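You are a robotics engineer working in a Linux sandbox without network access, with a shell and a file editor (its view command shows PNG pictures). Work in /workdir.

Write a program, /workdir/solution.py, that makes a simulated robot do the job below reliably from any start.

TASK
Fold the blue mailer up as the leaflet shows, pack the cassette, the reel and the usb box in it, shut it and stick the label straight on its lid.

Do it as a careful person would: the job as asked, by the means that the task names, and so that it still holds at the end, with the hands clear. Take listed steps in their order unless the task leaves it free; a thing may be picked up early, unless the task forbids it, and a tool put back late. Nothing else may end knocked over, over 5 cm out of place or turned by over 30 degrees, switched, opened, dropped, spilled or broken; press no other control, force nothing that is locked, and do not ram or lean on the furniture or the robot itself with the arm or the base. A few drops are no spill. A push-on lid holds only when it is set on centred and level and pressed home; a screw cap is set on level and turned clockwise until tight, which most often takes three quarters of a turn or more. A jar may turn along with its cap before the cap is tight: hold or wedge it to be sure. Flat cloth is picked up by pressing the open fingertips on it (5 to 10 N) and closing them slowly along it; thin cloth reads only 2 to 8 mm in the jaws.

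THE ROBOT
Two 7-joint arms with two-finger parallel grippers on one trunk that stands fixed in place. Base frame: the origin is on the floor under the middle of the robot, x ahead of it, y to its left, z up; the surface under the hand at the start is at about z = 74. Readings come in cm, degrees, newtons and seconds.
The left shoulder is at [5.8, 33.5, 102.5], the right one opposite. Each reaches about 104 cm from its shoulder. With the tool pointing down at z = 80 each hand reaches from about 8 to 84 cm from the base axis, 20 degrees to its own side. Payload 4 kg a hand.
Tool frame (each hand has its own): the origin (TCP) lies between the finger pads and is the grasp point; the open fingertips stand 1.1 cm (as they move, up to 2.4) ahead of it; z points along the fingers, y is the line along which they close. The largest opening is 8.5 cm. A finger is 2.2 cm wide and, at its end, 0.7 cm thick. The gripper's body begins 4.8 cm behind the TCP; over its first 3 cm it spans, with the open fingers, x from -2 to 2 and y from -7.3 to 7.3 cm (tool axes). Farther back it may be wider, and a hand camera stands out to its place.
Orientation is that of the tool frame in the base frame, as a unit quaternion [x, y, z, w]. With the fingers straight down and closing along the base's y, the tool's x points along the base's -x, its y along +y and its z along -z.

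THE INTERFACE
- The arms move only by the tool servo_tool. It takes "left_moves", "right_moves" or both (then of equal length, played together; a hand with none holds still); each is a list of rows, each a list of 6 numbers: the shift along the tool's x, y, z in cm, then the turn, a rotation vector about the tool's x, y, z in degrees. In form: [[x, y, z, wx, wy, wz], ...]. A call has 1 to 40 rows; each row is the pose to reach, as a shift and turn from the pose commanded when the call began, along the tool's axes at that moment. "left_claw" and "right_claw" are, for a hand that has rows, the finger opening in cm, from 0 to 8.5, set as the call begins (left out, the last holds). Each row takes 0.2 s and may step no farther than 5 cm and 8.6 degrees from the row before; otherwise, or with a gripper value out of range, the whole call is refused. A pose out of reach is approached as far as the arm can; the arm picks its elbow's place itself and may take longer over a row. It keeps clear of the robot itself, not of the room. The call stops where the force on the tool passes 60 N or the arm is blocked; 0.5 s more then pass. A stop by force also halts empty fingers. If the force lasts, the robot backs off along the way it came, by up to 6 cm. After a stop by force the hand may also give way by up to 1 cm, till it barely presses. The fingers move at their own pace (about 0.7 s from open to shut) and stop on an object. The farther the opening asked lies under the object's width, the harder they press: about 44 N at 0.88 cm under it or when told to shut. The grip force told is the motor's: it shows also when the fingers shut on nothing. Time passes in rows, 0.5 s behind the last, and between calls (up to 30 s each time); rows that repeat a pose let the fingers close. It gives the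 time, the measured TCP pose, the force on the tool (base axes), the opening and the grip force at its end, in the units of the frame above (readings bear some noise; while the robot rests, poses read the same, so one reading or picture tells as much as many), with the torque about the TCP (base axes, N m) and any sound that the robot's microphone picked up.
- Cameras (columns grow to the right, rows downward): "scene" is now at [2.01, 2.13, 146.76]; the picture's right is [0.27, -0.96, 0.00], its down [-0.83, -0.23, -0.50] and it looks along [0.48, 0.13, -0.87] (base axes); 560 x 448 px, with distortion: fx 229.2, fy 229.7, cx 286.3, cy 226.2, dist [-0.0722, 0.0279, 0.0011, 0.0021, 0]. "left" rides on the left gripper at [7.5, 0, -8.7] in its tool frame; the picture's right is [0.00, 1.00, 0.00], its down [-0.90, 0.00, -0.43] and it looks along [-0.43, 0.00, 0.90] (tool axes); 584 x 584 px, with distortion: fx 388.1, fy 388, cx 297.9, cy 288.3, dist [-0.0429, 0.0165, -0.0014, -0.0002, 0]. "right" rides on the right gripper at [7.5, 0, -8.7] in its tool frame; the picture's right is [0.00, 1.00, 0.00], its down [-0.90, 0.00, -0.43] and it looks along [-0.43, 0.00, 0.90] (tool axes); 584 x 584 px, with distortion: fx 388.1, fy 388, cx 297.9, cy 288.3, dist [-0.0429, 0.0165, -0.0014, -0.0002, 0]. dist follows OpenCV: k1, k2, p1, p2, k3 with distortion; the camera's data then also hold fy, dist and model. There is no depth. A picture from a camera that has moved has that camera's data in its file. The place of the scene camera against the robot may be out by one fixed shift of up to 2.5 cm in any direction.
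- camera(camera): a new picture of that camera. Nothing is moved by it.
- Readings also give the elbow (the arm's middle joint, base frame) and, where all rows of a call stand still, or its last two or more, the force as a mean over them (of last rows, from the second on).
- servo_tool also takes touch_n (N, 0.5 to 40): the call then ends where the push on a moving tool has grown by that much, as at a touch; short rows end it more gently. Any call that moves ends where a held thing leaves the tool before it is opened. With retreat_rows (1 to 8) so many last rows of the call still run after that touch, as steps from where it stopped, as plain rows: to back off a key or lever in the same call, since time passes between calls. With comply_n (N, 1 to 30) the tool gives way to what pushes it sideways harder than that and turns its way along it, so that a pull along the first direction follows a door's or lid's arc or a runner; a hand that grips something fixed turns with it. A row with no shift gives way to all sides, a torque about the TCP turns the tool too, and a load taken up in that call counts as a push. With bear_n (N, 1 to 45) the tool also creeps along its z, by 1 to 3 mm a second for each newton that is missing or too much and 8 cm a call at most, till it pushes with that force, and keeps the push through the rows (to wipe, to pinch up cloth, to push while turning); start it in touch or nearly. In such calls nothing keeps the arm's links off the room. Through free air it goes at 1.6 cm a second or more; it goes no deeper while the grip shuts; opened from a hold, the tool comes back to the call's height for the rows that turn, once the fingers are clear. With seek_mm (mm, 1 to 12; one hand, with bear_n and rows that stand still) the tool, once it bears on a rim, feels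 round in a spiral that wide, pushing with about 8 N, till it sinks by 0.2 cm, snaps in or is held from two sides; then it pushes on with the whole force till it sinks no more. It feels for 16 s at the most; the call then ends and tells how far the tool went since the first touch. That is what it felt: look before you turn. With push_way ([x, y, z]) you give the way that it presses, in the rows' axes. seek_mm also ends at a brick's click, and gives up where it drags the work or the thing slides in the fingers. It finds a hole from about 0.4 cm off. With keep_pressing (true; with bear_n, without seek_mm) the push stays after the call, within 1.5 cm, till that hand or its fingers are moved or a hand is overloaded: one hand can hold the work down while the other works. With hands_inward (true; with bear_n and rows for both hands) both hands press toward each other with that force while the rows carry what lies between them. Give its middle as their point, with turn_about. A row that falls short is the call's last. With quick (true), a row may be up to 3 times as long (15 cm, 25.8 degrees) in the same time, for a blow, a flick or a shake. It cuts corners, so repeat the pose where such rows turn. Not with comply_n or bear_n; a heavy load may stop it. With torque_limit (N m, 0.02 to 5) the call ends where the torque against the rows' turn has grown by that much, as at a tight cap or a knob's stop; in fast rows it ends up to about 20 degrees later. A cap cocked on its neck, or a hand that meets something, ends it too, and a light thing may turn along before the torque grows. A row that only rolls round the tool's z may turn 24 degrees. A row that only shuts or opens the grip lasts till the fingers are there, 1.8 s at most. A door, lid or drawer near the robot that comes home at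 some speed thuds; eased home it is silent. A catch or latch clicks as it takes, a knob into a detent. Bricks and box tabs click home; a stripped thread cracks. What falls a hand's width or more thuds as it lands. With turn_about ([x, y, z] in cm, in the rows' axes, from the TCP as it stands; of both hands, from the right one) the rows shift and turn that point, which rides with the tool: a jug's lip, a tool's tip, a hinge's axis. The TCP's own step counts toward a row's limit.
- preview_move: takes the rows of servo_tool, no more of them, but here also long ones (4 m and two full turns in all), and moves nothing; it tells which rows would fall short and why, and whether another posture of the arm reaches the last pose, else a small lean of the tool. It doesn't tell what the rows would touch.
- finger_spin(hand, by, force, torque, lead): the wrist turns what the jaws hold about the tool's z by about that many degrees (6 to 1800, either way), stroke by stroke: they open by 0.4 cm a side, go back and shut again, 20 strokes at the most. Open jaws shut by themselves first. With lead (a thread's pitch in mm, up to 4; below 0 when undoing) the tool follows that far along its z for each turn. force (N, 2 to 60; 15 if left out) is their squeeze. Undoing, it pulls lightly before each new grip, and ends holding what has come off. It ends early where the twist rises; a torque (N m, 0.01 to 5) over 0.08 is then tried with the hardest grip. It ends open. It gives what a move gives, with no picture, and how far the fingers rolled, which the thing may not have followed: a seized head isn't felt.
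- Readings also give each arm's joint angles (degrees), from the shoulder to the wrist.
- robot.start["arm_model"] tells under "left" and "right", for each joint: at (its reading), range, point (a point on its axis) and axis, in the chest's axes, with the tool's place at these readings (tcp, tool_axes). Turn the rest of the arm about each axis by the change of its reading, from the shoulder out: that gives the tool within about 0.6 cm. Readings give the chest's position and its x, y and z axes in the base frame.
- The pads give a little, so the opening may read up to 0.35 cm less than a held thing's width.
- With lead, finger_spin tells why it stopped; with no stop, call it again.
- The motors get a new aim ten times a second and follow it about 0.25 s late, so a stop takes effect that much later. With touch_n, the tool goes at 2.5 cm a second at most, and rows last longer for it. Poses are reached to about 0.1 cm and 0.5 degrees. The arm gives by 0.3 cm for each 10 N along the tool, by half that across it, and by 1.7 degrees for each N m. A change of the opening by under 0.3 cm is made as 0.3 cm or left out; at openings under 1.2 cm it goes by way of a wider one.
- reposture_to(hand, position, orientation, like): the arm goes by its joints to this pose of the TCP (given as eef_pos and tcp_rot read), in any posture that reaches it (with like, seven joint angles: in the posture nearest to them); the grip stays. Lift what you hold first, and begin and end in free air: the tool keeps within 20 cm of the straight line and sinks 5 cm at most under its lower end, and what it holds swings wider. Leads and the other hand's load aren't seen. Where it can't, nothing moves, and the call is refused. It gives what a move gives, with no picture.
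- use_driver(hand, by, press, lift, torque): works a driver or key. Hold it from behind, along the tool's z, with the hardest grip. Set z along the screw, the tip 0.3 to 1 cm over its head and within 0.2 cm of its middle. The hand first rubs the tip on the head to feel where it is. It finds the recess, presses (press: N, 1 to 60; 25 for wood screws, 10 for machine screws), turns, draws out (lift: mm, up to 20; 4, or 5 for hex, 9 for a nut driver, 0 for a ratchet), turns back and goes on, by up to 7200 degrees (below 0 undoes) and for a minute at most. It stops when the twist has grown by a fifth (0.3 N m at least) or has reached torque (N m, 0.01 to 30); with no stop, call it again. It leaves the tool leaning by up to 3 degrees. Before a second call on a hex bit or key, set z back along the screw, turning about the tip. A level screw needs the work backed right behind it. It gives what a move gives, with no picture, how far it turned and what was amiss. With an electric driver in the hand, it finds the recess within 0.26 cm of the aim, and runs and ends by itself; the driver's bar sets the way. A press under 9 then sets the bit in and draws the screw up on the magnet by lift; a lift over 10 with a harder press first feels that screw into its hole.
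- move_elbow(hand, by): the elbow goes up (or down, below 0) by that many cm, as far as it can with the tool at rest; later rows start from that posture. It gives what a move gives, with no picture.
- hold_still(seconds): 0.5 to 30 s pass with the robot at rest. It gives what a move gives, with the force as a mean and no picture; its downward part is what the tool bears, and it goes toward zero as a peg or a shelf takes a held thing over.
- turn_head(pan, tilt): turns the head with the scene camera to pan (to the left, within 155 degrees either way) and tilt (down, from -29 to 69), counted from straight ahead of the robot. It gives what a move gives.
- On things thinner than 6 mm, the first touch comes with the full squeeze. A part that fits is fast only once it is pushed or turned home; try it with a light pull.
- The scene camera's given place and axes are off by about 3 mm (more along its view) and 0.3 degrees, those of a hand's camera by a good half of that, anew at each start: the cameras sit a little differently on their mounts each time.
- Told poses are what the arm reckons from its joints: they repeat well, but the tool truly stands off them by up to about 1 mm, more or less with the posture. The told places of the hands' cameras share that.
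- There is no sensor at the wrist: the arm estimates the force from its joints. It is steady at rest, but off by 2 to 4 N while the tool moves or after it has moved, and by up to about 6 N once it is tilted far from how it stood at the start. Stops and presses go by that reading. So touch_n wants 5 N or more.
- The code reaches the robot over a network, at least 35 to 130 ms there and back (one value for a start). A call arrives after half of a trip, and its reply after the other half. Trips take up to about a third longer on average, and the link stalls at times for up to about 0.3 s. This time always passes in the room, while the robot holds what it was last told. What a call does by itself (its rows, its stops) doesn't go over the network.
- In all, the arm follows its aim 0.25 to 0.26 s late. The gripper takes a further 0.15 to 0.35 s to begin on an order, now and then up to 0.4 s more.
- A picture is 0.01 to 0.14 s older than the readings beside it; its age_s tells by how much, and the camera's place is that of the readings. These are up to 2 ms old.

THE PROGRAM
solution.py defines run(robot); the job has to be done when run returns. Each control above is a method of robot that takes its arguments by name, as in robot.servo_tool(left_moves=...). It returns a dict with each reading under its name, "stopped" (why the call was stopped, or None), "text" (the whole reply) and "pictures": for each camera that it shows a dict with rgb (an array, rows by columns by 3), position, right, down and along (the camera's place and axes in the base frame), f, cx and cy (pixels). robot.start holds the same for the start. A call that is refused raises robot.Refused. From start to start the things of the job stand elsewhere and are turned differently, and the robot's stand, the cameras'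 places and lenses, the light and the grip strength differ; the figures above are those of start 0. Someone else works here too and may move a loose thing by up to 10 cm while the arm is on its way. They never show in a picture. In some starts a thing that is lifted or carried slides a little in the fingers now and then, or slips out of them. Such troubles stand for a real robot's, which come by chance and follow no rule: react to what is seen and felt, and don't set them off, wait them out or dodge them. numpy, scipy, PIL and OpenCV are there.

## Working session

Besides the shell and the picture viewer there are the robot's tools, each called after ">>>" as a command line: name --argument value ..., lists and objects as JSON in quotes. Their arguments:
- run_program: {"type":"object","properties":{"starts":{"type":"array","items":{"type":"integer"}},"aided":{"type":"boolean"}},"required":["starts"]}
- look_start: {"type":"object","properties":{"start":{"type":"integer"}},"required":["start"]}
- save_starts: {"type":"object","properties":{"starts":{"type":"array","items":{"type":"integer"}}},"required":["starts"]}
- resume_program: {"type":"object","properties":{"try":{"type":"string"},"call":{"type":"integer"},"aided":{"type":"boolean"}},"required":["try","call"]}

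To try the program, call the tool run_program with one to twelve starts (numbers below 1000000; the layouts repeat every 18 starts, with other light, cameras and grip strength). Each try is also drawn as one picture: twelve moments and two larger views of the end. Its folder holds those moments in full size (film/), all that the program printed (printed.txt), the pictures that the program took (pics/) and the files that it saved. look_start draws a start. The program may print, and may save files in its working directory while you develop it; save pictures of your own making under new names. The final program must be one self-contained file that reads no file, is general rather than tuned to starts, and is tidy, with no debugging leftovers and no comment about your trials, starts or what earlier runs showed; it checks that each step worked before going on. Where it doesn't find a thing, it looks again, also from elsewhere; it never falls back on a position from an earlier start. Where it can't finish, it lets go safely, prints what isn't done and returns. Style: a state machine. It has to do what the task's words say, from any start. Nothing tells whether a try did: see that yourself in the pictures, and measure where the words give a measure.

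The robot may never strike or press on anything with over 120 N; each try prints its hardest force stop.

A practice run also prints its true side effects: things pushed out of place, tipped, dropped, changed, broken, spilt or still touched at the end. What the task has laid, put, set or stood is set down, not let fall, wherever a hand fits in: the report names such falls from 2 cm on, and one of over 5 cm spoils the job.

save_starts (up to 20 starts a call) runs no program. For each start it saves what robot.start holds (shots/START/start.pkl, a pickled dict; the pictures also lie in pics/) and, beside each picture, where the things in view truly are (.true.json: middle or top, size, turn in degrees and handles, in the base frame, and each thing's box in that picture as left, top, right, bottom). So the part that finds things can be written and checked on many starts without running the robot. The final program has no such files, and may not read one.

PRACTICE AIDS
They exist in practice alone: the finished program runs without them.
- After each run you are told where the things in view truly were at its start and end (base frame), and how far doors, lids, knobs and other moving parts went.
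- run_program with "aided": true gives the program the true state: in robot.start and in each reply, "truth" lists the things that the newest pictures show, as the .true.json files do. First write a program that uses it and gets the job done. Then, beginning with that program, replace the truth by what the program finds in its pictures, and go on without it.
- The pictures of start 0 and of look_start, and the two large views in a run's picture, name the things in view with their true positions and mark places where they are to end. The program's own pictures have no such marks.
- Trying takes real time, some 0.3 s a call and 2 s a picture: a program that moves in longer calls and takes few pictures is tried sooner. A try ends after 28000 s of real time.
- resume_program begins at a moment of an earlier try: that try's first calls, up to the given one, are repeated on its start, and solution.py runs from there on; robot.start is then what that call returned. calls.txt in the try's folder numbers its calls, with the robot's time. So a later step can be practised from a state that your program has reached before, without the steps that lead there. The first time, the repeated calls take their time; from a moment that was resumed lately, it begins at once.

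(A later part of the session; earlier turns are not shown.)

```bash
cd /workdir/src; sed -n 1,330p h_job.py
```

```text
class Job(Worker):
    """The states. Each checks on the last look whether its step is done and then names the next; else it does the step and looks."""

    def survey(self):
        """find the mailer, the table and the label"""
        b = self.hands
        b.turn_head(3)
        self.go_home()
        scene = self.view('scene')
        M = search_mailer(scene, Mailer(50, 0, 0), np.arange(26, 76, 2.0), np.arange(-36, 32, 2.0), range(0, 360, 8), 1.6)
        M = search_mailer(scene, M, M.x + np.arange(-2, 2.1, 0.5), M.y + np.arange(-2, 2.1, 0.5), M.yaw + np.arange(-6, 7, 2), 0.6)
        rough, _ = fit_mailer([scene], M, {})
        views = []
        for hand, s in SIDE.items():
            for camera in 180, 90 * s:
                b.go(hand, viewing(hand, rough.point(*PIVOT), 35, (-6, -6 * s), camera), rest=1)
                views.append(self.view(hand))
            b.go(hand, b.raised(hand, 32), HOME[hand])
        M = search_mailer(views[0], rough, rough.x + np.arange(-4, 4.1, 0.5), rough.y + np.arange(-4, 4.1, 0.5), [rough.yaw], 0.6)
        M, _ = fit_mailer(views, M, {})
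        self.trims['scene'][:3] += scene.axes.T @ vec(M.x - rough.x, M.y - rough.y, 0)
        for _ in range(2):
            M, share = fit_mailer([scene] + views, M, {}, calibrate=True)
        if share < 0.7:
            raise Failed('the flat mailer was not found')
        self.mailer, self.table = M, Table(scene, M)
        self.places = self.table.places()
        return self.arrange,

    def arrange(self):
        """clear the items away and turn the blank square to the robot"""
        if not self.scene or len(self.items) < len(ITEMS):
            self.find_items()
            return self.arrange,
        if self.off_place(self.places[0], 1.0):
            path, hit = plan_slide(self.mailer, self.places[0], self.table, self.items)
        else:
            path, hit = pivot_of(self.mailer)[None], [name for name in self.items if self.in_the_way(name)]
        if hit:
            self.park(hit[0], path)
        elif len(path) > 1:
            self.slide(path)
        else:
            self.parked = {name: middle for name, (middle, _) in self.items.items()}
            self.scene = self.lifted = None
            return self.open_up,
        return self.arrange,

    def clear_way(self, state):
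        """move aside what has come into the hands' way"""
        self.find_items()
        for name in filter(self.in_the_way, list(self.items)):
            self.park(name, pivot_of(self.mailer)[None])
        self.scene = self.lifted = None
        return state

    def in_the_way(self, name):
        """Whether an item that has no place yet, or has left it, lies where the hands will work or won't get at it once the box stands."""
        item = self.items[name]
        if name in self.parked and np.linalg.norm(item[0] - self.parked[name]) < 2:
            return False
        return work_gaps((self.mailer, self.places[1]), rim_of(name, *item)).min() < 0.2 or not best_grasp(name, *item, self.solids(name, self.places[1]), worst=20)

    def park(self, name, path):
        b = self.hands
        grasp = best_grasp(name, *self.items[name], self.solids(name)) or (0, 4, 0)
        solids = self.solids(name, self.places[1])
        for middle, yaw in parking_places(name, path, (mailer_at(path[-1]), self.places[1]), self.table, self.items):
            camera = best_grasp(name, middle, yaw, solids, grasp[1:2], (0,), 15)
            if camera:
                break
        else:
            raise Failed(f'there is no free place for the {name}')
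        pitch, extra = self.take(name)
        p, R = holding(middle, camera[0], pitch, 0, name)
        start = b.aim['right']
        b.go('right', (start[0] + 3.5 * UP, start[1]), self.beside(start, 4), self.beside((p, R), 4), (p + 3.5 * UP, R), (p + (1 + extra) * UP, R), step=3)
        self.set_down((p + extra * UP, R))
        b.go('right', (p - 12 * R[:, 2], R))
        self.items[name] = middle, yaw
        self.parked = {**self.parked, name: middle} if len(path) == 1 else {}
        self.go_home()
        self.scene = self.view('scene')

    def slide(self, path):
        """Moves the flat blank along as much of the path as the hands reach, caged by a fingertip in two opposite nooks."""
        b = self.hands
        count, nook = stroke(path)

        def fingers(hand, pivot, z, out=0.0):
            M, at = mailer_at(pivot), SIDE[hand] * nook
            return M.tip_at(*(at + out * np.sign(at))[:2], z, M.tool(0, 0, -90 * np.sign(at[1])))
        first, last = path[0], path[count - 1]
        b.both(*[[b.raised(h, 22), fingers(h, first, 22, 0.8), fingers(h, first, 1.5, 0.8), fingers(h, first, 0.4, 0.8), fingers(h, first, -0.2, 0.8)] for h in SIDE], (0, 0), rest=2)
        z = {hand: self.floor(hand) - 0.12 for hand in SIDE}
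        b.both(*[[fingers(h, first, z[h], 0.8)] + [fingers(h, pivot, z[h]) for pivot in path[:count]] for h in SIDE], step=10, rest=1)
        b.both(*[[fingers(h, last, z[h], 0.5), fingers(h, last, 3, 0.5), fingers(h, last, 18)] for h in SIDE])
        self.items = {name: item for name, item in self.items.items() if not rides(self.mailer, item[0])}
        self.mailer = mailer_at(last)
        self.look()

    def open_up(self):
        """get the lid and the front wall off the table"""
        b, M = self.hands, self.mailer
        if M.folds['back'] > 6 and M.folds['front'] > 12:
            return self.back_wall,
        self.expected = {'front': 22, 'base': 11, 'back': 11}
        far, near, R = M.tool(30, 0, 90), M.tool(0, 0), M.tool(0, -ramp(M.x, (43, 47), (22, 30)))
        flat = M.folded({'front': 0, 'back': 0})
        b.both([M.tip_at(-6, -13, 15, near), M.tip_at(-2.6, -14.2, 5, near)], [M.tip_at(14, 6, 20, far), M.tip_at(-2.6, 9, 8, far)])
        self.hold('right', -2.6, 9, far, 28, (0, -5))
        if M.folds['back'] <= 6:
            edge = lambda a: flat.folded({'base': a}).edge_push('front', -2.6, -12.12, (1, 0), near, 0.05)
            self.pry('left', edge, M.way(0, 1), 12, (1, 2, 3.5, 5.5, 8, 11, 15, 20, 25, 30, 36, 42))
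            b.go('left', M.tip_at(-2.6, -12, 12, near))
        arc = lambda a: flat.folded({'front': a}).edge_push('front', -3.5, -12.12, (1, 0), R, 2.0)
        b.go('left', M.tip_at(-3.5, -15, 9, near), M.tip_at(-3.5, -15, 4, R), M.tip_at(-3.5, -14, 0.2, R), arc(28), step=3)
        self.let_go('right', M.tip_at(-2.6, 9, 4, far), M.tip_at(4, 1, 4, far))
        self.hold('right', 4, 0, far)
        b.go('left', *map(arc, (35, 42, 52)), rest=3)
        b.go('left', arc(38), M.tip_at(-3.5, -16, 3, R), M.tip_at(-6, -15, 10, R))
        self.let_go('right', M.tip_at(6, 0, 12, far))
        self.look()
        return self.open_up,

    def behind_lid(self, hand):
        """The way from beside the box to behind its standing lid."""
        M, s = self.mailer, SIDE[hand]
        return [M.tip_at(22 * s, 0, 17, M.tool(30 * s, 0, -90 - 90 * s)), M.tip_at(22 * s, 8, 15, M.tool(40 * s, 10, 90)), M.tip_at(19 * s, 16, 14, M.tool(55 * s, 20, 90))]

    def back_wall(self):
        """fold the back wall up"""
        b, M = self.hands, self.mailer
        now = M.folds['back']
        if now > 80:
            return self.front_wall,
        self.expected = {'base': 0, 'back': 92, 'lid': -20, 'left back ear': -43, 'right back ear': -43}
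        tilt = ramp(self.table.far - M.x, (30, 36), (-19, -8))

        def raise_lid(a):
            R = M.tool(ramp(a, (20, 70), (40, 50)), ramp(a, (20, 80), (tilt, 16)), ramp(a, (30, 70), (130, 90)))
            return M.folded({'back': a, 'lid': 0, 'tuck': 0}).edge_push('tuck', 7.8, 25.5, (0, 1), R, ramp(a - now, (0, 12), (2, 2.6)))

        def push_lid(a, height=5.4):
            R = M.tool(ramp(a, (112, 140), (50, 15)), ramp(a, (90, 120, 140), (20, 8, 12)), 90)
            return M.folded({'back': a, 'lid': -max(0, a - 128) * 1.1}).face_push('back', ramp(a, (112, 140), (6.5, 3.5)), 5.65 + height, R)
        holder = M.tool(-10, -41)
        if now < 50:
            start = raise_lid(now - 3)
            b.go('right', M.tip_at(17, 12, 20, start[1]), (start[0] + M.way(5, 0, 8), start[1]), (start[0] + M.way(5, 0, 3), start[1]))
            b.go('right', (start[0] + M.way(5, 0, 0), start[1]), touch_n=18)
            sweep = [*map(raise_lid, np.arange(now - 3, 81, 6)), push_lid(86, 17), push_lid(90, 13)]
        else:
            b.go('right', *self.behind_lid('right'))
            sweep = [push_lid(now - 25, 13), push_lid(now, 13), push_lid(90, 13)]
        self.hold('left', -4, -3.3, holder, via=[M.tip_at(-6, -4, 9, holder), M.tip_at(-4, -3.3, 4, holder)])
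        b.go('right', *sweep, push_lid(94, 10), push_lid(102, 9), push_lid(110, 7), *map(push_lid, (116, 124, 130, 135, 140, 145, 150, 155, 160, 165)))
        b.wait(3)
        b.go('right', push_lid(171), push_lid(177))
        b.wait(9)
        p, R = push_lid(78, 9)
        b.go('right', *map(push_lid, (165, 150, 135, 120)), push_lid(105, 6), push_lid(92, 7), (p, R), (p + M.way(3, 5, 2), R), *self.behind_lid('right')[::-1])
        self.let_go('left', M.tip_at(-4, -3.3, 4, holder), M.tip_at(-8, -5, 12, holder))
        self.look()
        return self.back_wall,

    def front_wall(self):
        """fold the front wall up"""
        b, M = self.hands, self.mailer
        now = M.folds['front']
        if now > 80:
            return self.ear, 'left', 'front'
        self.expected = {'front': 90, 'left front ear': -43, 'right front ear': -43}
        holder, low = M.tool(16, -14), M.tool(0, -18)
        self.hold('right', 4.2, 2.4, holder, 25, via=[M.tip_at(6, -2, 14, holder), M.tip_at(4.2, 2, 3, holder)])

        def arc(a):
            return M.folded({'front': a}).edge_push('front', -6.3, -12.12, (1, 0), M.tool(-ramp(a, (30, 90), (0, 10)), -ramp(a, (90, 125), (18, 5))), 1.4)
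        b.go('left', M.tip_at(-8, -14.5, 12, low), M.tip_at(-6, -14.5, 5, low), M.tip_at(-6, -14.5, 0.2 + now / 20 * (now > 35), low), *map(arc, [*np.linspace(now + 2, 130, 11), *range(135, 166, 5)]))
        b.wait(3)
        b.go('left', arc(171))
        b.wait(6)
        b.go('left', *map(arc, (160, 150, 135, 115, 95, 75)), M.tip_at(-6, -12, 8, low), M.tip_at(-14, -10, 14, low))
        self.let_go('right', M.tip_at(4.2, 1.5, 6, holder), M.tip_at(7, -2, 14, holder))
        self.look()
        return self.front_wall,

    def ear(self, hand, wall):
        """fold the ears in"""
        b, M, s = self.hands, self.mailer, SIDE[hand]
        ear = f'{hand} {wall} ear'
        now = M.folds[ear]
        if now > 76:
            return (self.ear, hand, 'back') if wall == 'front' else (self.ear, 'right', 'front') if hand == 'left' else (self.square, 'right')

        self.expected = {ear: 88}

        def arc(a, gap=0.0):
            if wall == 'back':
                R = M.tool(s * ramp(a, (10, 60, 90, 150), (48, 38, 30, 22)), ramp(a, (0, 60, 150), (-13, -10, -14)), -90 - s * ramp(a, (0, 60), (45, 0)))
                x, y = ramp(a, (10, 60), (13.4, 12.8)), ramp(a, (10, 60), (9, 8.4))
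            else:
                R = M.tool(s * ramp(a, (0, 90), (8, 20)), ramp(a, (100, 150), (0, 6)))
                x, y = ramp(a, (20, 60), (13.2, 12.8)), -8.4
            return M.folded({ear: a}).face_push(ear, s * x, y, R, gap)
        self.hold_tray(other(hand))
        p, R = arc(now, 1.5)
        b.go(hand, M.tip_at(20 * s, -2, 14, R), (p + M.way(5 * s, 0, 6), R), (p + M.way(2.2 * s, 0, 0.5), R), (p, R), *map(arc, np.arange(now + 6, 148, 13)), arc(154))
        b.wait(5)
        b.go(hand, *map(arc, (140, 125, 105, 85, 70)), M.tip_at(16 * s, 0, 4, M.tool(30 * s, -5)), M.tip_at(18 * s, -3, 14, M.tool(30 * s, -5)))
        self.leave_tray(other(hand))
        self.look()
        return self.ear, hand, wall

    def square(self, side):
        """stand the front and back walls square"""
        b, M = self.hands, self.mailer
        if min(M.folds['back'], M.folds['front']) > 87.5:
            return self.pry_side, side
        self.expected = {'back': 91, 'front': 90, 'lid': -10}
        self.hold_tray('left')
        if M.folds['back'] <= 89:
            R = M.tool(55, 22, 90)
            push = lambda a, gap=0.0: M.folded({'back': 81 + a / 3, 'lid': -21 + a}).face_push('lid', 6, 20, R, gap)
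            clear = M.face_push('lid', 6, 20, R, 2)
            b.go('right', *self.behind_lid('right'), clear, push(10), push(18), push(26), rest=3)
            b.go('right', push(15), push(0, 2), *self.behind_lid('right')[::-1])
        if M.folds['front'] <= 89:
            R = M.tool(28, -4)
            push = lambda a, gap=0.0: M.folded({'front': a}).face_push('front', 7.6, -10.9, R, gap)
            b.go('right', M.tip_at(18, -7, 14, R), M.tip_at(14, -9, 8, R), push(M.folds['front'] - 3, 1.5), push(85), push(93), rest=2)
            b.go('right', push(80, 1.5), M.tip_at(16, -8, 10, R))
        self.leave_tray('left')
        self.look()
        return self.square, side

    def pry_side(self, hand):
        """get a side wall off the table"""
        b, M, s = self.hands, self.mailer, SIDE[hand]
        outer, top, inner = (f'{hand} {name}' for name in ('outer', 'top', 'inner'))
        if M.point(22.7 * s, 0, 0, inner)[2] > TABLE + 1.4:
            return self.raise_side, hand
        self.expected = {top: 4, inner: 16}
        self.hold_tray(other(hand))
        R = M.tool(0, 0, 90 + 90 * s)
        b.go(hand, M.tip_at(23 * s, -3, 15, M.tool(0, 0)), M.tip_at(24.5 * s, 0, 10, M.tool(0, 0, -90 - 45 * s)), M.tip_at(24.5 * s, 0, 3, R))
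        self.pry(hand, lambda g: M.folded({outer: 0, top: g / 2, inner: g / 2}).edge_push(inner, 22.7 * s, 0, (0, s), R, 0.05), M.way(-s, 0), 11, (2, 5, 9, 14, 21, 28, 36, 44, 52))
        b.go(hand, M.tip_at(25 * s, 0, 6, R), M.tip_at(23 * s, -3, 14, M.tool(0, 0)))
        self.leave_tray(other(hand))
        self.look()
        return self.pry_side, hand

    def raise_side(self, hand):
        """fold a side wall up"""
        b, M, s = self.hands, self.mailer, SIDE[hand]
        outer, top, inner = (f'{hand} {name}' for name in ('outer', 'top', 'inner'))
        if M.folds[outer] > 25:
            return self.roll_side, hand
        self.expected = {outer: 37, top: 4, inner: 18}

        def up(a, overlap=2.0):
            return M.folded({outer: a, top: a / 6, inner: 18 + min(a / 2, 15)}).edge_push(inner, 22.7 * s, 0, (0, s), M.tool(s * ramp(a, (10, 60), (35, 50)), 0), overlap)
        self.hold_tray(other(hand))
        R = up(0)[1]
        b.go(hand, M.tip_at(25 * s, 0, 14, R), M.tip_at(25 * s, 0, 4, R))
        b.go(hand, M.tip_at(24 * s, 0, 0.25, R), touch_n=18)
        b.go(hand, up(0, 1.4), up(4, 1.5), up(9, 1.7), *map(up, range(16, 73, 8)), rest=5)
        b.go(hand, up(55), up(38), M.tip_at(22 * s, 0, 8, M.tool(55 * s, 0)), M.tip_at(22 * s, -2, 15, M.tool(40 * s, 0)))
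        self.leave_tray(other(hand))
        self.look()
        return self.raise_side, hand

    def roll_side(self, hand):
        """roll an inner wall over till its tabs click"""
        b, M, s = self.hands, self.mailer, SIDE[hand]
        walls = outer, top, inner = [f'{hand} {name}' for name in ('outer', 'top', 'inner')]
        a0, t0, i0 = (M.folds[name] for name in walls)
        if 'click' in b.heard and a0 > 82 and t0 + i0 > 168:
            locked, b.heard = dict.fromkeys([*walls, f'{hand} back ear', f'{hand} front ear'], 90), ''
            self.mailer = M.folded(locked)
            self.fixed |= {*locked, *('front', 'back') * (hand == 'left')}
            return (self.make_room,) if hand == 'right' else (self.pack,)
        self.expected, b.heard = dict.fromkeys(walls, 90), ''

        # The narrow top strip has to be folded first, by a push close to it: only then do the tabs spring into their slots.
        def lead(g):
            i = max(i0 + 8, 30, g - 97)
            return (90, g - i, i), ramp(g, (min(t0 + i0, 125) + 15, 155), (1.0, 2.1))
        steps = [lead(g) for g in np.linspace(min(t0 + i0, 120) + 15, 138, 10)]
        w = max(self.roll_depth(hand, *step) for step in steps) / 0.93
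        arc = [(a0 - 2, 2), *[(a, 0) for a in np.linspace(a0, 90, 8)]]
        rise = [self.rolling(hand, (a, t0 + 2, i0 + 4), ramp(a, (40, 60), (3, 1)), w, 55, gap=gap) for a, gap in arc]
        if t0 + i0 > 75:
            R = rise[0][1]
            tip = vec(0, np.sign(R[:, 1] @ M.way(s, 0)) * w / 2, tip_length(w))
            rise = [M.folded({outer: a}).face_push(outer, 15.5 * s, 2.2, R, gap, tip) for a, gap in arc]
        self.hold_tray(other(hand))
        p, R = rise[0]
        b.go(hand, (p + M.way(2 * s, -2, 10), R), (p + M.way(0.7 * s, 0, 3), R), *rise, claw=w)
        b.go(hand, *[self.rolling(hand, *step, w) for step in steps], step=0.25)
        self.leave_tray(other(hand))
        b.go(hand, *[self.rolling(hand, *lead(g), 1.9) for g in (146, 155)], claw=1.9, step=0.25)
        b.wait(3)
        b.go(hand, self.rolling(hand, (90, 94, 62), 3.4, 2.5, 0, 22), self.rolling(hand, (90, 90, 70), 4.7, 2.5, 0, 33), claw=2.5, step=0.6)
        return self.lock_side(hand)

    def roll_depth(self, hand, folds, reach):
        """How far inside the upright outer wall a point of the inner wall lies, this far from its crease."""
        S, s = self.mailer.folded({f'{hand} {name}': a for name, a in zip(('outer', 'top', 'inner'), folds)}), SIDE[hand]
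        return (S.point((16.5 + reach) * s, 0, 0, f'{hand} inner') - S.point(9.47 * s, 0)) @ S.way(-s, 0)

    def rolling(self, hand, folds, reach, w, lean=None, tilt=10, gap=0.0):
        """The pose with one fingertip on the inner wall. Unless a lean is given, the other one backs the outer wall."""
        S, s = self.mailer.folded({f'{hand} {name}': a for name, a in zip(('outer', 'top', 'inner'), folds)}), SIDE[hand]
        if lean is None:
            lean = np.clip(math.degrees(math.acos(min(1, self.roll_depth(hand, folds, reach) / w))), 0, ramp(sum(folds[1:]), (115, 170), (55, 0)))
        R = turn(S.way(0, 1), s * lean) @ S.tool(0, -tilt)
        y, n = np.sign(R[:, 1] @ S.way(-s, 0)), np.clip(8 * R.T @ S.frame(f'{hand} inner')[0][:, 2], -1, 1)
        return S.face_push(f'{hand} inner', (16.5 + reach) * s, 2.2, R, gap, vec(1.1 * n[0], y * (w / 2 + 0.7 * max(n[1] * y, 0)), tip_length(w)))

    def lock_side(self, hand):
        """Squeezes the rolled wall to about its thickness, which brings the tabs over their slots, and presses it home with the palm."""
        b, M, s = self.hands, self.mailer, SIDE[hand]
        R = M.tool(0, -33)
        p = M.point(9 * s, 2.2, 2.35) - tip_length(1) * R[:, 2]
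        down = lambda force: b.pushing(hand, (vec(p[0], p[1], TABLE + 3.4 + 0.4 * (not force)), R), -force * UP)
        b.go(hand, (p, R), claw=1.5, rest=2)
        for w, force in (0.85, 32), (0.8, 42), (0.92, 48), (0.7, 48), (0.97, 48), (0.85, 48):
```

```bash
cd /workdir/src; sed -n 331,610p h_job.py; cat x_hook.py dev.sh mk.sh
```

```text
            b.go(hand, down(0), claw=w, rest=5)
            b.go(hand, down(12), down(force), rest=4)
            if 'click' in b.heard:
                break
            b.go(hand, down(0), claw=1.5, rest=3)
        b.go(hand, (p, R), claw=2.5 if 'click' in b.heard else 7, rest=3)
        b.go(hand, (p - 8 * R[:, 2] + 2 * UP, R), (p - 8 * R[:, 2] + M.way(8 * s, 0, 8), R))
        self.look()
        return self.roll_side, hand

    def make_room(self):
        """move the tray so that the left hand gets at its side"""
        if not self.off_place(self.places[1], 1.6):
            return self.square, 'left'
        self.shift('right', self.places[1].folded(self.mailer.folds))
        return self.make_room,

    def pack(self):
        """pack the cassette, the reel and the usb box"""
        b, M = self.hands, self.mailer
        todo = [name for name in PACKING if name not in self.packed]
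        if not todo:
            return self.tuck,
        name = todo[0]
        if name not in self.items or not self.scene:
            self.find_items()
            if name == self.lifted and name not in self.items and self.in_box(name):
                self.packed.append(name)
            return self.pack,
        x, layer = PACKING[name]
        pitch, extra = self.take(name)
        middle = M.point(x, 0.35, CARD + (layer + 1) * ITEM_HEIGHT + extra)
        p, R = holding(middle, M.yaw - 90, pitch, 0, name)
        start, over = b.aim['right'], (vec(*p[:2], TABLE + 11) + M.way(0, -pitch / 12), R)
        b.go('right', (start[0] + 3.5 * UP, start[1]), self.beside(start, 4), self.beside(over, 5), self.beside(over, 9.6), over, step=3)
        self.set_down((p, R), 2.2)
        self.packed.append(name)
        del self.items[name]
        if name == 'usb box':
            R = M.tool(0, -4)
            b.go('right', M.tip_at(x, 0.35, 3.2, R))
            b.go('right', M.tip_at(1.2, 0.35, 3.2, R), claw=0, rest=3)
            b.go('right', M.tip_at(1.2, 0.35, 1, R), M.tip_at(-1.7, 0.35, 1, R), M.tip_at(-0.7, 0.35, 1, R), step=1.5)
        b.go('right', (b.aim['right'][0] - 9 * R[:, 2], R))
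        self.look()
        return self.pack,

    def tuck(self):
        """fold the lid's tuck flap"""
        b, M = self.hands, self.mailer
        now = M.folds['tuck']
        if now > 52:
            return self.wing, 'right'
        self.expected = {'tuck': 64}

        def pinch(a, out=0.0):
            S = M.folded({'tuck': a})
            P = S.frame('tuck')[0]
            R = facing(-P[:, 0] * math.cos(0.4) - P[:, 1] * math.sin(0.4), P[:, 1])
            return S.point(5.2, 25.3, CARD / 2, 'tuck') - (tip_length(0.3) + out) * R[:, 2], R
        self.grip_wall('left')
        b.go('right', M.tip_at(18, 2, 20, M.tool(40, 0, 180)), pinch(now, 6), pinch(now), claw=3.5)
        b.go('right', pinch(now), claw=0, rest=3)
        b.go('right', *map(pinch, np.arange(now + 7, 110, 7)), pinch(110))
        b.wait(5)
        b.go('right', *map(pinch, np.linspace(110, 68, 6)))
        b.go('right', pinch(68), claw=2.5, rest=3)
        b.go('right', pinch(68, 6), pinch(68, 11))
        self.leave_wall('left')
        self.look()
        return self.tuck,

    def wing(self, hand):
        """fold the lid's wings"""
        b, M, s = self.hands, self.mailer, SIDE[hand]
        wing = f'{hand} wing'
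        now = M.folds[wing]
        if now > 92:
            return (self.wing, 'left') if hand == 'right' else (self.shut,)
        self.expected = {wing: 101}
        out, up, front = (M.frame('lid')[0] * (s, 1, 1)).T
        R = facing(-0.8 * out - 0.3 * front - 0.52 * up, up)
        y = np.sign(R[:, 1] @ front)

        def sweep(a, reach, w, gap=0.0):
            S = M.folded({wing: a})
            n = R.T @ S.frame(wing)[0][:, 2]
            return S.face_push(wing, (8.18 + reach) * s, 18.2, R, gap + 1.1 * abs(n[0]), tip=vec(0, y * (w / 2 + 0.7 * (n[1] * y > 0)), tip_length(w)))
        away = lambda p: (p + 12 * out + 9 * front + 3 * UP, M.tool(40 * s, 0, 90 + 90 * s))
        self.grip_wall(other(hand))
        p, _ = sweep(now, 4.6, 5.6, 2.5 if now < 45 else 1)
        b.go(hand, away(p), (p + 3.5 * out + UP, R), (p, R), claw=5.6)
        b.go(hand, *[sweep(a, ramp(a, (45, 100), (4.6, 4.2)), 5.6) for a in np.arange(now, 108, 14)], sweep(114, 4.2, 5.6))
        closing = [(128, 3.8, 4), (143, 3.4, 2.4), (158, 3.2, 1.3)]
        for a, reach, w in closing:
            b.go(hand, sweep(a, reach, w), claw=w, rest=1)
        b.wait(6)
        for a, reach, w in closing[1::-1]:
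            b.go(hand, sweep(a, reach, w), claw=w)
        p, _ = sweep(90, 4.2, 5.6)
        b.go(hand, sweep(110, 4.2, 5.6), (p, R), (p + 5 * out, R), away(p), claw=5.6)
        self.leave_wall(other(hand))
        self.look()
        return self.wing, hand

    def shut(self):
        """shut the lid with its flaps inside"""
        b, M = self.hands, self.mailer
        now = M.folds['lid']
        if now + M.folds['back'] > 177:
            return self.fetch_label,
        if M.x < self.places[1].x - 3.5:
            self.push_back(Mailer(self.places[1].x, M.y, wrap(-90, M.yaw), M.folds))
            return self.shut,
        self.expected = {'lid': 90, 'tuck': 88}

        def straddle(lid, up=0.0):
            S = M.folded({'lid': lid, 'tuck': ramp(lid, (35, 53), (107, 123))})
            R = M.tool(0, -ramp(lid, (-12, 30, 60), (-7, 8, 22)), 180)
            across = R[:, 1] * np.sign(R[:, 1] @ M.way(0, -1))
            back, fore = S.frame('lid')[0], S.frame('tuck')[0]
            a, c = (S.point(0, 23.06, CARD / 2, 'lid') - P[:, 2] * CARD / 2 for P in (back, fore))
            down = np.linalg.lstsq(np.array([back[:, 1], fore[:, 1]]).T, 4.7 * across - (c - a), rcond=None)[0][0]
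            return a - down * back[:, 1] + across * 4.7 / 2 - (tip_length(4.7) + up) * R[:, 2], R

        def push(lid, w):
            R = M.tool(0, -ramp(lid, (65, 85), (22, 0)), 180)
            return M.folded({'lid': lid}).face_push('lid', 0, 19.4, R, tip=vec(0, np.sign(R[:, 1] @ M.way(0, 1)) * w / 2, tip_length(w)))
        R = M.tool(-38, 24, 90)
        stop = lambda gap, z=2.5: (M.point(0, 5.8 + gap, z) - R @ corner(R, M.way(0, -1)), R)
        around = [M.tip_at(-20, 0, 20, M.tool(-25, 0, 0)), M.tip_at(-15, 10, 17, M.tool(-35, 15, 70)), M.tip_at(-7, 11, 9, R), stop(3.5, 4), stop(1.5)]
        p, Rp = straddle(now - 3, 5.5)
        b.go('right', (p + M.way(14, -3, 2), M.tool(15, 0, 180)), (p, Rp), straddle(now - 3, 3), claw=4.7)
        b.go('right', straddle(now - 3), step=1)
        b.go('right', *map(straddle, np.arange(now + 2, 33, 5)), straddle(max(now, 35)))
        b.go('left', *around)
        b.go('left', stop(-0.1), step=1, rest=1)
        b.go('right', *map(straddle, range(38, 67, 2)), step=0.2)
        b.go('right', push(66, 5.8), claw=5.8, rest=2)
        b.go('right', push(69, 5.8), push(72, 5.8))
        b.go('right', push(72, 7), claw=7, rest=2)
        b.go('right', *[push(lid, 7) for lid in (76, 80, 83, 86, 90, 92)], b.pushing('right', push(92, 7), -10 * UP), rest=1)
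        b.wait(6)
        p, Rp = push(90, 7)
        b.go('right', (p + 5 * UP, Rp), (p + M.way(10, 0, 12), Rp))
        b.go('left', *around[::-1])
        self.look()
        return self.shut,

    def by_feeder(self):
        return label_grip(vec(48, max(self.mailer.y + 8, 0), TABLE + 19), -85, self.skew)

    def fetch_label(self):
        """take the label off the feeder"""
        b = self.hands
        self.go_home()
        found = self.table.label_place(self.view('scene'))
        if not found and self.skew is not None:
            return self.lay_label,
        if not found:
            b.turn_head(25)
            found = self.table.label_place(self.view('scene'))
            b.turn_head(3)
        if not found:
            raise Failed('the label was not found')
        b.go('left', viewing('left', found[0], 34, (0, -8), -135), rest=1)
        view = self.view('left')
        middle, yaw, score = fit_label(view, view.dark, *found)
        if score < 0.3:
            raise Failed('the label was not seen on the feeder')
        self.skew = float(np.clip(-100 - yaw, -8, 0))
        grip = lambda up, out=0.0: label_grip(middle + up * UP, yaw, self.skew, out=out)
        b.both([b.raised('left', 32), HOME['left']], [self.by_feeder(), grip(10, 4.5), grip(0.4, 4.5)], (0, 2.6))
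        b.go('right', grip(0.4), step=2, rest=1)
        b.go('right', grip(0.7), claw=0, rest=5)
        b.go('right', grip(8), step=0.7)
        b.go('right', grip(10), self.by_feeder(), step=2, rest=1)
        found = self.table.label_place(self.view('scene'))
        if found and np.linalg.norm(found[0] - middle) < 3:
            raise Failed('the label stayed on the feeder')
        return self.lay_label,

    def label_on_lid(self, height):
        """How far the left hand's camera sees the label, this high over the lid, shifted and turned from where it belongs."""
        M, view = self.mailer, self.view('left')
        goal = M.point(*LABEL_AT) + height * UP
        middle, yaw, score = fit_label(view, view.blue, goal, M.yaw)
        if score < 0.3:
            raise Failed('the label is not seen on the lid')
        return middle - goal, yaw - M.yaw

    def over_label(self):
        return viewing('left', self.mailer.point(*LABEL_AT), 26, (-6, 10), -120)

    def lay_label(self):
        """lay the label straight on the lid"""
        b, M = self.hands, self.mailer
        middle, yaw = M.point(*LABEL_AT), M.yaw
        grip = lambda up, roll=0.0, out=0.0: label_grip(middle + (1 + up) * UP, yaw, self.skew, roll, out)
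        b.both([self.over_label()], [grip(9), grip(9, 14)], step=3, rest=3)
        for last in False, False, True:
            b.go('right', grip(6, 14), step=2)
            b.go('right', grip(1, 14), grip(0.4, 7), grip(0), step=0.6, rest=2)
            off, turned = self.label_on_lid(0.65)
            if last or (np.linalg.norm(off) < 0.35 and abs(turned) < 2):
                break
            b.go('right', grip(1, 14), grip(6, 14), step=1)
            middle, yaw = middle - off, yaw - turned
        R = M.tool(-20, 5, 0)
        on = M.tip_at(1, 0.5, LABEL_AT[2], R)
        b.go('left', (on[0] + 8 * UP, R), (on[0] + 2 * UP, R))
        b.press('left', on, -UP, 10)
        b.go('right', grip(0.4), claw=1.2, rest=5)
        b.go('right', grip(0.4, 0, 5), step=0.7)
        b.go('right', grip(10, 0, 8))
        self.let_go('left', (on[0] + 10 * UP, R))
        self.look()
        return self.rub_label,

    def rub_label(self):
        """rub the label down"""
        b, M = self.hands, self.mailer
        left, right, (x, _, z) = M.tool(-35, 0), M.tool(35, 0), LABEL_AT
        on = M.tip_at(-6.5, 0, z, left)
        b.go('left', (on[0] + 8 * UP, left), (on[0] + UP, left))
        z += (b.press('left', on, -UP, 16) - on[0])[2]
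        for y in 0, 1.8, -1.8, 3.5, -3.5:
            start, end = (M.tip_at(x + dx, y, z, right) for dx in (-4.3, 4.6))
            b.go('right', (start[0] + 2 * UP, right))
            b.go('right', start, *[b.pushing('right', pose, -8 * UP) for pose in (start, start, end, end)], step=1.2)
            b.go('right', (end[0] + 2 * UP, right))
        b.go('right', b.raised('right', 16))
        self.let_go('left', (on[0] + 10 * UP, left))
        self.expected = {'lid': 90}
        self.look()
        return self.finish,

    def finish(self):
        """check the lid and the label, and stand clear"""
        M = self.mailer
        if M.folds['lid'] + M.folds['back'] < 175:
            return self.rub_label,
        self.hands.go('left', self.over_label(), rest=1)
        off, turned = self.label_on_lid(0)
        self.go_home()
        if np.linalg.norm(off) > 1 or abs(turned) > 5:
            print('Not done: the label does not lie straight in its place on the lid.')
        return None

    def recover(self, state):
        """get the hands clear and find the mailer again"""
        self.scene = None
        self.back_off()
        self.go_home()
        if self.mailer:
            self.look()
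        if state[0] == self.clear_way:
            return state[1]
        return (self.clear_way, state) if state[0] in (self.back_wall, self.pry_side, self.raise_side) else state


def run(robot):
    job = Job(robot)
    state, visits = (job.survey,), Counter()
    while state:
        step, *args = state
        visits[state] += 1
        if visits[state] > (16 if step in (job.arrange, job.pack, job.recover) else 7):
            print(f'Not done: could not {step.__doc__}; the steps after it were left out.')
            return
        try:
            state = step(*args)
        except (Failed, robot.Refused) as trouble:
            print(f'Trying to {step.__doc__}: {trouble}')
            if step != job.recover:
                state = job.recover, state


# ---- development hook: logs, truth comparison, resume
import pickle, zlib, base64, sys, time, traceback
OPT = dict(override=False, stop=None, resume=None, fails=2, watch=())
NAMES = {'back wall': 'back', 'front wall': 'front', 'tuck flap': 'tuck'}
for _h in SIDE:
    NAMES.update({f'{_h} outer wall': f'{_h} outer', f'{_h} wall top': f'{_h} top', f'{_h} inner wall': f'{_h} inner', f'{_h} lid wing': f'{_h} wing'})
PIV = {'back': (0, 5.65), 'front': (0, -5.65), 'left outer': (-9.32, 0), 'right outer': (9.32, 0)}
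def short(n): return ''.join(w[0] for w in n.split()).upper() if ' ' in n else n
def true_mailer(T, old):
    m = T['blue mailer']; src = [(0, 0)]; dst = [m['centre'][:2]]
    for n, q in PIV.items():
        if n in T: src.append(q); dst.append(T[n]['pivot'][:2])
    src = np.array(src, float); dst = np.array(dst, float)
    s = src - src.mean(0); d = dst - dst.mean(0); a0 = math.radians(m['yaw'])
    a = math.degrees(math.atan2((s[:, 0] * d[:, 1] - s[:, 1] * d[:, 0]).sum() + 60 * math.sin(a0), (s * d).sum() + 60 * math.cos(a0)))
    c = dst.mean(0) - turn(UP, a)[:2, :2] @ src.mean(0)
    return Mailer(c[0], c[1], wrap(a, old.yaw), {**old.folds, **{n: t['now'] for n, t in T.items() if n in PANELS and 'now' in t}})
class Spy:
    def __init__(s, robot, first):
        s.robot, s.start, s.Refused, s.n, s.servo, s.T, s.when, s.lines, s.t, s.job = robot, robot.start, robot.Refused, first, first, {}, {}, [], 0, None
    def log(s, *a): s.lines.append(' '.join(map(str, a)))
    def fresh(s, since): return {k: v for k, v in s.T.items() if s.when[k] >= since}
    def __getattr__(s, name):
        def call(**k):
            f = sys._getframe(1); chain = []
            while f:
                if f.f_code.co_name in Job.__dict__ or f.f_code.co_name in Worker.__dict__: chain.append(f'{f.f_code.co_name}:{f.f_lineno}')
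                f = f.f_back
            s.n += 1
            try: r = getattr(s.robot, name)(**k)
            except s.Refused as e: s.log(' ', s.n, name, 'REFUSED', e); raise
            was = {**s.T, **s.shown}
            for t in r.get('truth') or []:
                n = t['name'].replace('blue mailer ', ''); n = NAMES.get(n, n); s.T[n] = t; s.when[n] = s.n
            if name != 'camera' and 'left_eef_pos' in r:
                s.servo, s.t = s.n, r['time_s']; j = lambda v, d=0: ','.join(f'{x:.{d}f}' for x in v)
                hs = [h for h in SIDE if h + '_moves' in k or np.linalg.norm(r[h + '_wrist_force']) > 8 or k.get('hand') == h]
                ch = ' '.join(f"{short(n)}={t['now']:.{int(n in OPT['watch'])}f}" for n, t in s.T.items() if 'now' in t and n in was and abs(t['now'] - was[n]['now']) > (0.05 if n in OPT['watch'] else 1.5))
                s.shown = {n: t if f'{short(n)}=' in ch or n not in was else was[n] for n, t in s.T.items() if 'now' in t}
                ch += ''.join(f" {short(n)}@{j(t['centre'], 1)},{t.get('yaw')}t{t.get('tilt')}" for n, t in s.T.items() if n not in PANELS and 'centre' in t and n in was
                              and (np.linalg.norm(vec(*t['centre']) - was[n]['centre']) > 0.25 or abs(t.get('yaw', 0) - was[n].get('yaw', 0)) > 1.5))
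                s.log(' ', s.n, f'{s.t:.0f}s', '<'.join(chain[:2]), ' '.join(f"{h[0]}[{j(r[h + '_eef_pos'], 1)}]F[{j(r[h + '_wrist_force'])}]w{r[h + '_gripper_width']:.2f}g{r[h + '_grip_force']:.0f}" + (f"T[{j(r[h + '_torque'], 2)}]" if OPT['watch'] else '') for h in hs),
                      '|', ch, r['stopped'] or '', ' '.join(re.findall('heard.*|.*out of reach.*', r['text']))[:150])
                s.joints.append((s.n, r['left_joint angles'], r['right_joint angles']))
            return r
        return call
real_run = run
def run(robot):
    res = OPT['resume'] and min(pickle.loads(zlib.decompress(base64.b64decode(OPT['resume']))), key=lambda r: abs(vec(*r['joints']) - [robot.start[h + '_joint angles'] for h in SIDE]).sum())
    spy = Spy(robot, res['call'] if res else 0); spy.joints = []; spy.shown = {}; spy.fails = 0; looks, states, G = [], [], globals()
    view0, find0, init0, items0 = Worker.view, G['find_mailer'], Worker.__init__, Worker.find_items
    def init(self, robot):
        init0(self, robot); spy.job = self
    def view(self, camera):
        v = view0(self, camera); v.call = spy.n; looks.append(dict(kind='view', call=spy.n, camera=camera, balls=v.balls, trims={k: t.copy() for k, t in self.trims.items()}, by=sys._getframe(1).f_code.co_name, T=spy.fresh(spy.n))); return v
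    def find(views, before, changed, fixed):
        t0 = time.process_time(); err = None
        try: M = find0(views, before, changed, fixed)
        except Failed as e: M, err = before.folded(changed), e
        T = spy.fresh(views[0].call); pack = lambda m: (m.x, m.y, m.yaw, dict(m.folds))
        rec = dict(kind='look', calls=[v.call for v in views], guess=pack(before), changed=dict(changed), fixed=set(fixed), found=pack(M), T=T, state=states[-1]['state'] if states else None); looks.append(rec)
        line = f'LOOK {views[0].call} {M.x:.1f},{M.y:.1f},{M.yaw:.1f} ' + ' '.join(f'{short(n)}={a:.0f}' for n, a in M.folds.items() if abs(a) > 0.6 and n not in fixed) + f' cpu{time.process_time() - t0:.1f} {err or ""}'
        if 'blue mailer' in T:
            W = true_mailer(T, M); rec['true'] = pack(W)
            bad = {n: W.folds[n] - M.folds[n] for n in PANELS if abs(W.folds[n] - M.folds[n]) > 2.5 and n not in fixed}
            line += f' || off {W.x - M.x:.2f},{W.y - M.y:.2f},{W.yaw - M.yaw:.1f} ' + ' '.join(f'{short(n)}{d:+.0f}' for n, d in bad.items())
            if err or max(abs(W.x - M.x), abs(W.y - M.y), abs(W.yaw - M.yaw) / 4) > 0.4 or any(abs(d) > 10 for d in bad.values()):
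                line += ' BAD'
                if OPT['override']: M, err = W, None
        spy.log(line)
        if err: raise err
        return M
    def find_items(self):
        n0 = spy.n; items0(self); T = spy.fresh(n0)
        spy.log('ITEMS', *[f"{short(n)}:{m[0]:.1f},{m[1]:.1f},{a:.0f}" + (f"(off {T[n]['centre'][0] - m[0]:.1f},{T[n]['centre'][1] - m[1]:.1f},{wrap(T[n]['yaw'] - a, 0, 180) * (n != 'reel'):.0f})" if n in T else '') for n, (m, a) in self.items.items()])
    Worker.__init__, Worker.view, G['find_mailer'], Worker.find_items = init, view, find, find_items
    def save():
        open('log.txt', 'w').write('\n'.join(spy.lines) + '\n'); pickle.dump(dict(looks=looks, states=states, joints=spy.joints, T=spy.T), open('dev.pkl', 'wb'))
    def traced(name, fn):
        def step(self, *args):
            if res and not states:
                self.trims.update(res['trims']); self.mailer = Mailer(*res['mailer']); self.table = Table.__new__(Table); self.table.__dict__.update(pickle.loads(zlib.decompress(res['table'])))
                self.places = self.table.places(); self.__dict__.update(res['rest']); states.append(res)
                self.scene = self.view('scene') if res['state'][0] in ('arrange', 'pack') else None
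                return (getattr(self, res['state'][0]), *res['state'][1:])
            M = self.mailer; raw = args; args = tuple(a for a in args if isinstance(a, str))
            states.append(dict(call=spy.servo, state=(name, *args), trims={k: t.copy() for k, t in self.trims.items()}, mailer=M and (M.x, M.y, M.yaw, dict(M.folds)), table=self.table and zlib.compress(pickle.dumps(self.table.__dict__)),
                               rest=pickle.loads(pickle.dumps({k: v for k, v in self.__dict__.items() if k not in ('hands', 'trims', 'mailer', 'table', 'places', 'scene')}))))
            spy.log('STATE', len(states) - 1, name, *args, f'call {spy.servo} t {spy.t:.0f}'); save()
            if len(states) > OPT.get('states', 999): return None
            if OPT['stop'] and ' '.join((name, *args)).startswith(OPT['stop']): return None
            try: return fn(self, *raw)
            except (Failed, robot.Refused) as e:
                spy.log('FAILED', e); spy.fails += 1
                if spy.fails > OPT['fails']: print(e); return None
                raise
        step.__doc__ = fn.__doc__; step.__name__ = name
        return step
    for name, fn in list(Job.__dict__.items()):
        if callable(fn) and fn.__doc__ and fn.__doc__[0].islower(): setattr(Job, name, traced(name, fn))
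    try: real_run(spy)
    except Exception: spy.log(traceback.format_exc()); print(traceback.format_exc()[-400:])
    finally: save()
#!/bin/sh
# usage: dev.sh "override=True, stop='pack'" [run:stateIndex[:call:stateName] ...]   builds solution.py with the hook
cd /workdir/src && python3 - "$@" <<'P'
import sys,pickle,zlib,base64
s=f'OPT.update({sys.argv[1]})\n'; R=[]
for spec in sys.argv[2:]:
    a=spec.split(':'); D=pickle.load(open(f'/workdir/runs/{a[0]}/dev.pkl','rb')); st=dict(D['states'][int(a[1])])
    if len(a)>2: st['call']=int(a[2]); st['state']=(a[3],*(a[4:] or st['state'][1:]))
    st['joints']=min(D['joints'],key=lambda j:abs(j[0]-st['call']))[1:]; R.append(st); print(a[0],'resume at call',st['call'],st['state'])
if R: s+=f"OPT['resume'] = {base64.b64encode(zlib.compress(pickle.dumps(R))).decode()!r}\n"
open('x_opt.py','w').write(s)
P
./mk.sh x_hook.py x_opt.py
#!/bin/sh
# usage: mk.sh [dev file...]  (joined after the program)
cd /workdir/src && cat a_base.py b_hands.py c_mailer.py d_sight.py e_table.py f_plan.py g_body.py h_job.py "$@" > ../solution.py && python3 -m py_compile ../solution.py
```

```bash
cd /workdir/runs; for s in 73 92 97 100; do echo == $s; awk '/STATE [0-9]+ fetch_label/{f=1} f{print; n++} n>19{exit}' 069_start$s/log.txt | cut -c1-230; done
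```

```text
== 73
STATE 56 fetch_label call 421 t 934
  425 938s go_home:1001<fetch_label:1697 l[43.9,-4.3,99.2]F[-1,1,-3]w0.00g30 r[44.1,-34.4,99.2]F[1,0,-2]w0.00g34 |   
  426 941s go_home:1003<fetch_label:1697 l[46.0,34.9,104.1]F[-1,1,-2]w0.00g31 |   
  427 945s go_home:1003<fetch_label:1697 r[46.0,-35.0,104.0]F[1,-0,1]w0.00g34 |   
  428 946s go_home:1003<fetch_label:1697 r[46.0,-34.9,104.0]F[-1,1,-1]w0.00g34 |   
  430 949s fetch_label:1707 l[38.7,20.7,105.1]F[1,-0,-1]w0.00g31 |   
  432 955s fetch_label:1714 l[46.0,35.0,104.1]F[0,0,0]w0.00g31 r[33.4,16.3,82.9]F[1,2,0]w2.59g0 |   
  433 957s fetch_label:1715 r[34.0,20.7,82.2]F[-1,3,-2]w2.59g0 |   
  434 958s fetch_label:1716 r[34.0,20.8,82.1]F[2,6,-13]w0.43g42 |  label@37.2,26.9,81.7,-89.0t2 LF@41.0,26.8,78.0,-89.0t2  
  435 961s fetch_label:1717 r[34.1,20.6,89.1]F[2,2,-19]w0.55g41 |  label@35.6,26.8,85.5,-64.0t37 LF@39.0,25.6,81.7,-64.0t37  
  436 963s fetch_label:1718 r[38.2,10.3,92.3]F[-0,2,-1]w0.00g34 |  label@37.0,18.5,81.5,-81.0t0 LF@35.7,19.1,77.7,-52.0t0 stopped in row 7 (right hand): the held thing left the tool; the commanded pose is now the measured one 
  437 966s fetch_label:1718 l[46.0,35.0,104.0]F[-0,1,-1]w0.00g31 r[44.8,-6.2,93.4]F[-0,3,-1]w0.00g34 |   
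STATE 57 lay_label call 437 t 966
  439 972s lay_label:1741 l[44.8,-17.9,96.7]F[-1,1,-0]w0.00g31 r[42.5,-27.4,91.0]F[0,3,-1]w0.00g34 |   
  440 973s lay_label:1743 r[42.5,-27.4,87.9]F[0,2,-1]w0.00g33 |   
  441 976s lay_label:1744 r[42.5,-27.4,82.1]F[1,4,2]w0.00g34 |   
FAILED the label is not seen on the lid
STATE 58 recover call 441 t 976
  443 978s back_off:1206<recover:1794 r[41.7,-34.3,83.3]F[0,2,-1]w0.00g34 |  BM@46.0,-19.9,74.1,-88.0t0  
  444 978s back_off:1209<recover:1794 l[44.8,-17.9,100.0]F[-0,-0,-2]w0.00g31 |   
== 92
STATE 54 fetch_label call 407 t 858
  411 861s go_home:1001<fetch_label:1697 l[41.3,5.1,99.1]F[0,1,-1]w0.00g26 r[41.3,-25.1,99.2]F[-1,-1,-1]w0.00g25 |   
  412 863s go_home:1003<fetch_label:1697 l[46.0,35.0,104.0]F[-1,-2,-1]w0.00g27 |   
  413 868s go_home:1003<fetch_label:1697 r[46.0,-35.0,104.1]F[-1,-1,-1]w0.00g24 |   
  414 869s go_home:1003<fetch_label:1697 r[46.0,-35.0,104.0]F[-2,-2,-1]w0.00g24 |   
  416 870s fetch_label:1707 l[39.4,32.4,104.7]F[-0,-0,-2]w0.00g27 |   
  418 876s fetch_label:1714 l[46.0,35.0,104.0]F[0,-1,-0]w0.00g27 r[31.6,27.2,83.1]F[-1,-1,-3]w2.60g0 |   
  419 878s fetch_label:1715 r[31.9,31.6,82.3]F[-0,-1,-3]w2.60g0 |   
  420 880s fetch_label:1716 r[32.0,31.6,82.2]F[1,1,-14]w0.47g33 |  label@35.0,37.9,81.9,-87.0t2 LF@38.7,38.0,78.0,-87.0t2  
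  421 882s fetch_label:1717 r[32.1,31.5,89.2]F[1,-0,-20]w0.55g31 |  label@33.4,37.8,85.5,-62.0t38 LF@36.9,36.7,81.7,-62.0t38  
  422 884s fetch_label:1718 r[34.4,24.3,92.3]F[-1,-2,-4]w0.00g26 |  label@35.2,29.6,81.5,-71.0t0 LF@30.3,32.4,77.7,-86.0t0 stopped in row 6 (right hand): the held thing left the tool; the commanded pose is now the measured one 
  423 888s fetch_label:1718 l[46.0,35.0,104.0]F[1,-1,-1]w0.00g27 r[44.8,-6.2,93.4]F[-1,0,-2]w0.00g26 |   
STATE 55 lay_label call 423 t 888
  425 893s lay_label:1741 l[42.2,-8.6,96.6]F[2,-0,-1]w0.00g27 r[39.9,-18.0,91.0]F[-1,-1,-2]w0.00g26 |   
  426 894s lay_label:1743 r[39.9,-18.0,88.0]F[-2,-2,-1]w0.00g26 |   
  427 897s lay_label:1744 r[40.0,-18.0,82.1]F[-1,-1,-2]w0.00g27 |   
FAILED the label is not seen on the lid
STATE 56 recover call 427 t 897
  429 899s back_off:1206<recover:1794 r[39.2,-24.8,83.3]F[-1,-1,-2]w0.00g26 |   
  430 902s back_off:1209<recover:1794 r[39.2,-24.9,100.0]F[-1,0,-3]w0.00g26 |   
== 97
STATE 51 fetch_label call 358 t 794
  362 797s go_home:1001<fetch_label:1697 l[43.5,8.4,99.1]F[-2,0,-0]w0.00g28 r[43.6,-21.8,99.2]F[2,-0,2]w0.00g27 |   
  363 799s go_home:1003<fetch_label:1697 l[45.9,34.9,104.1]F[-1,-2,-1]w0.00g28 |   
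  364 804s go_home:1003<fetch_label:1697 r[46.0,-35.0,104.0]F[2,0,1]w0.00g27 |   
  365 804s go_home:1003<fetch_label:1697 r[46.0,-35.0,104.0]F[1,1,1]w0.00g27 |   
  367 806s fetch_label:1707 l[52.5,32.9,105.3]F[-0,-2,-1]w0.00g28 |   
  369 812s fetch_label:1714 l[45.9,34.9,104.1]F[0,-2,-1]w0.00g27 r[49.5,27.2,83.2]F[3,-1,4]w2.61g0 |   
  370 813s fetch_label:1715 r[50.0,31.6,82.4]F[4,-1,4]w2.61g0 |   
  371 815s fetch_label:1716 r[50.0,31.6,82.1]F[6,0,-9]w0.48g34 |  label@53.5,37.8,81.8,-91.0t2 LF@57.1,37.7,78.0,-91.0t2  
  372 818s fetch_label:1717 r[50.1,31.4,89.2]F[6,-2,-14]w0.57g33 |  label@51.8,37.6,85.5,-66.0t38 LF@55.2,36.3,81.7,-66.0t38  
  373 819s fetch_label:1718 r[49.0,23.5,92.5]F[3,-2,4]w0.00g27 |  label@45.7,34.1,85.5,-45.0t62 LF@47.3,33.3,77.7,-95.0t0 stopped in row 6 (right hand): the held thing left the tool; the commanded pose is now the measured one 
  374 823s fetch_label:1718 l[46.0,35.0,104.1]F[-1,-1,-1]w0.00g27 r[44.7,-4.9,93.4]F[5,-1,4]w0.00g27 |  label@43.7,32.1,81.5,-45.0t0  
STATE 52 lay_label call 374 t 823
  376 827s lay_label:1741 l[44.1,-5.2,96.6]F[-1,-0,-2]w0.00g27 r[41.6,-14.6,91.0]F[5,-3,4]w0.00g28 |   
  377 828s lay_label:1743 r[41.6,-14.5,88.0]F[3,-2,4]w0.00g27 |   
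  378 831s lay_label:1744 r[41.7,-14.6,82.1]F[3,-1,4]w0.00g27 |   
FAILED the label is not seen on the lid
STATE 53 recover call 378 t 831
  380 833s back_off:1206<recover:1794 r[40.6,-21.4,83.3]F[3,-2,3]w0.00g27 |   
  381 834s back_off:1209<recover:1794 l[44.1,-5.2,100.0]F[-1,0,-1]w0.00g28 |   
== 100
STATE 52 fetch_label call 374 t 856
  378 860s go_home:1001<fetch_label:1697 l[43.8,-5.9,99.1]F[1,-2,0]w0.00g18 r[43.9,-36.1,99.2]F[-4,2,-0]w0.00g18 |   
  379 863s go_home:1003<fetch_label:1697 l[46.0,35.0,103.9]F[0,-2,1]w0.00g18 |   
  380 867s go_home:1003<fetch_label:1697 r[46.0,-35.0,104.0]F[-0,-1,-1]w0.00g17 |   
  381 868s go_home:1003<fetch_label:1697 r[46.1,-35.0,104.0]F[0,-1,-1]w0.00g17 |   
  383 871s fetch_label:1707 l[42.5,15.5,105.3]F[-1,1,2]w0.00g18 |   
  385 876s fetch_label:1714 l[46.0,35.1,104.0]F[-0,0,1]w0.00g19 r[39.4,9.3,82.9]F[-4,2,1]w2.60g0 |   
  386 878s fetch_label:1715 r[40.0,13.8,82.2]F[-3,1,1]w2.60g0 |  SP@55.5,67.0,80.0,-90.0t0  
  387 879s fetch_label:1716 r[39.9,13.8,82.5]F[-4,1,1]w0.04g16 |  label@43.4,19.9,81.9,-90.0t2  
  388 882s fetch_label:1717 r[40.0,13.7,89.8]F[-4,-1,-0]w0.04g16 |  label@43.1,19.5,87.2,-86.0t28  
  389 885s fetch_label:1718 r[44.9,-6.3,93.3]F[-4,2,-1]w0.04g17 |  label@47.6,-0.4,90.6,-82.0t29  
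STATE 53 lay_label call 389 t 885
  391 891s lay_label:1741 l[44.8,-19.5,96.7]F[-1,0,1]w0.00g18 r[42.3,-29.0,91.0]F[-3,2,1]w0.04g17 |  label@45.9,-23.3,89.1,-91.0t23  
  392 892s lay_label:1743 r[42.3,-29.0,87.9]F[-3,0,1]w0.04g16 |  label@45.9,-23.3,85.9,-90.0t25  
  393 895s lay_label:1744 r[42.4,-29.0,82.1]F[-2,2,5]w0.04g16 |  label@46.0,-22.9,81.2,-90.0t7  
  395 897s lay_label:1752 l[46.3,-22.2,85.4]F[-3,-1,1]w0.00g18 |   
  396 899s lay_label:1753 l[46.2,-22.0,83.3]F[-3,3,12]w0.00g18 |   
  397 901s lay_label:1754 l[46.2,-22.1,83.2]F[-2,2,11]w0.00g18 r[42.4,-29.0,82.6]F[-3,2,6]w1.08g0 |   
  398 903s lay_label:1755 l[46.2,-22.1,83.2]F[-2,2,11]w0.00g19 r[41.7,-33.9,83.3]F[-2,2,2]w1.20g0 |  label@46.0,-23.0,80.6,-90.0t2  
  399 904s lay_label:1756 l[46.2,-22.1,83.2]F[-2,2,11]w0.00g18 r[41.3,-36.8,93.5]F[-3,2,1]w1.20g0 |   
```

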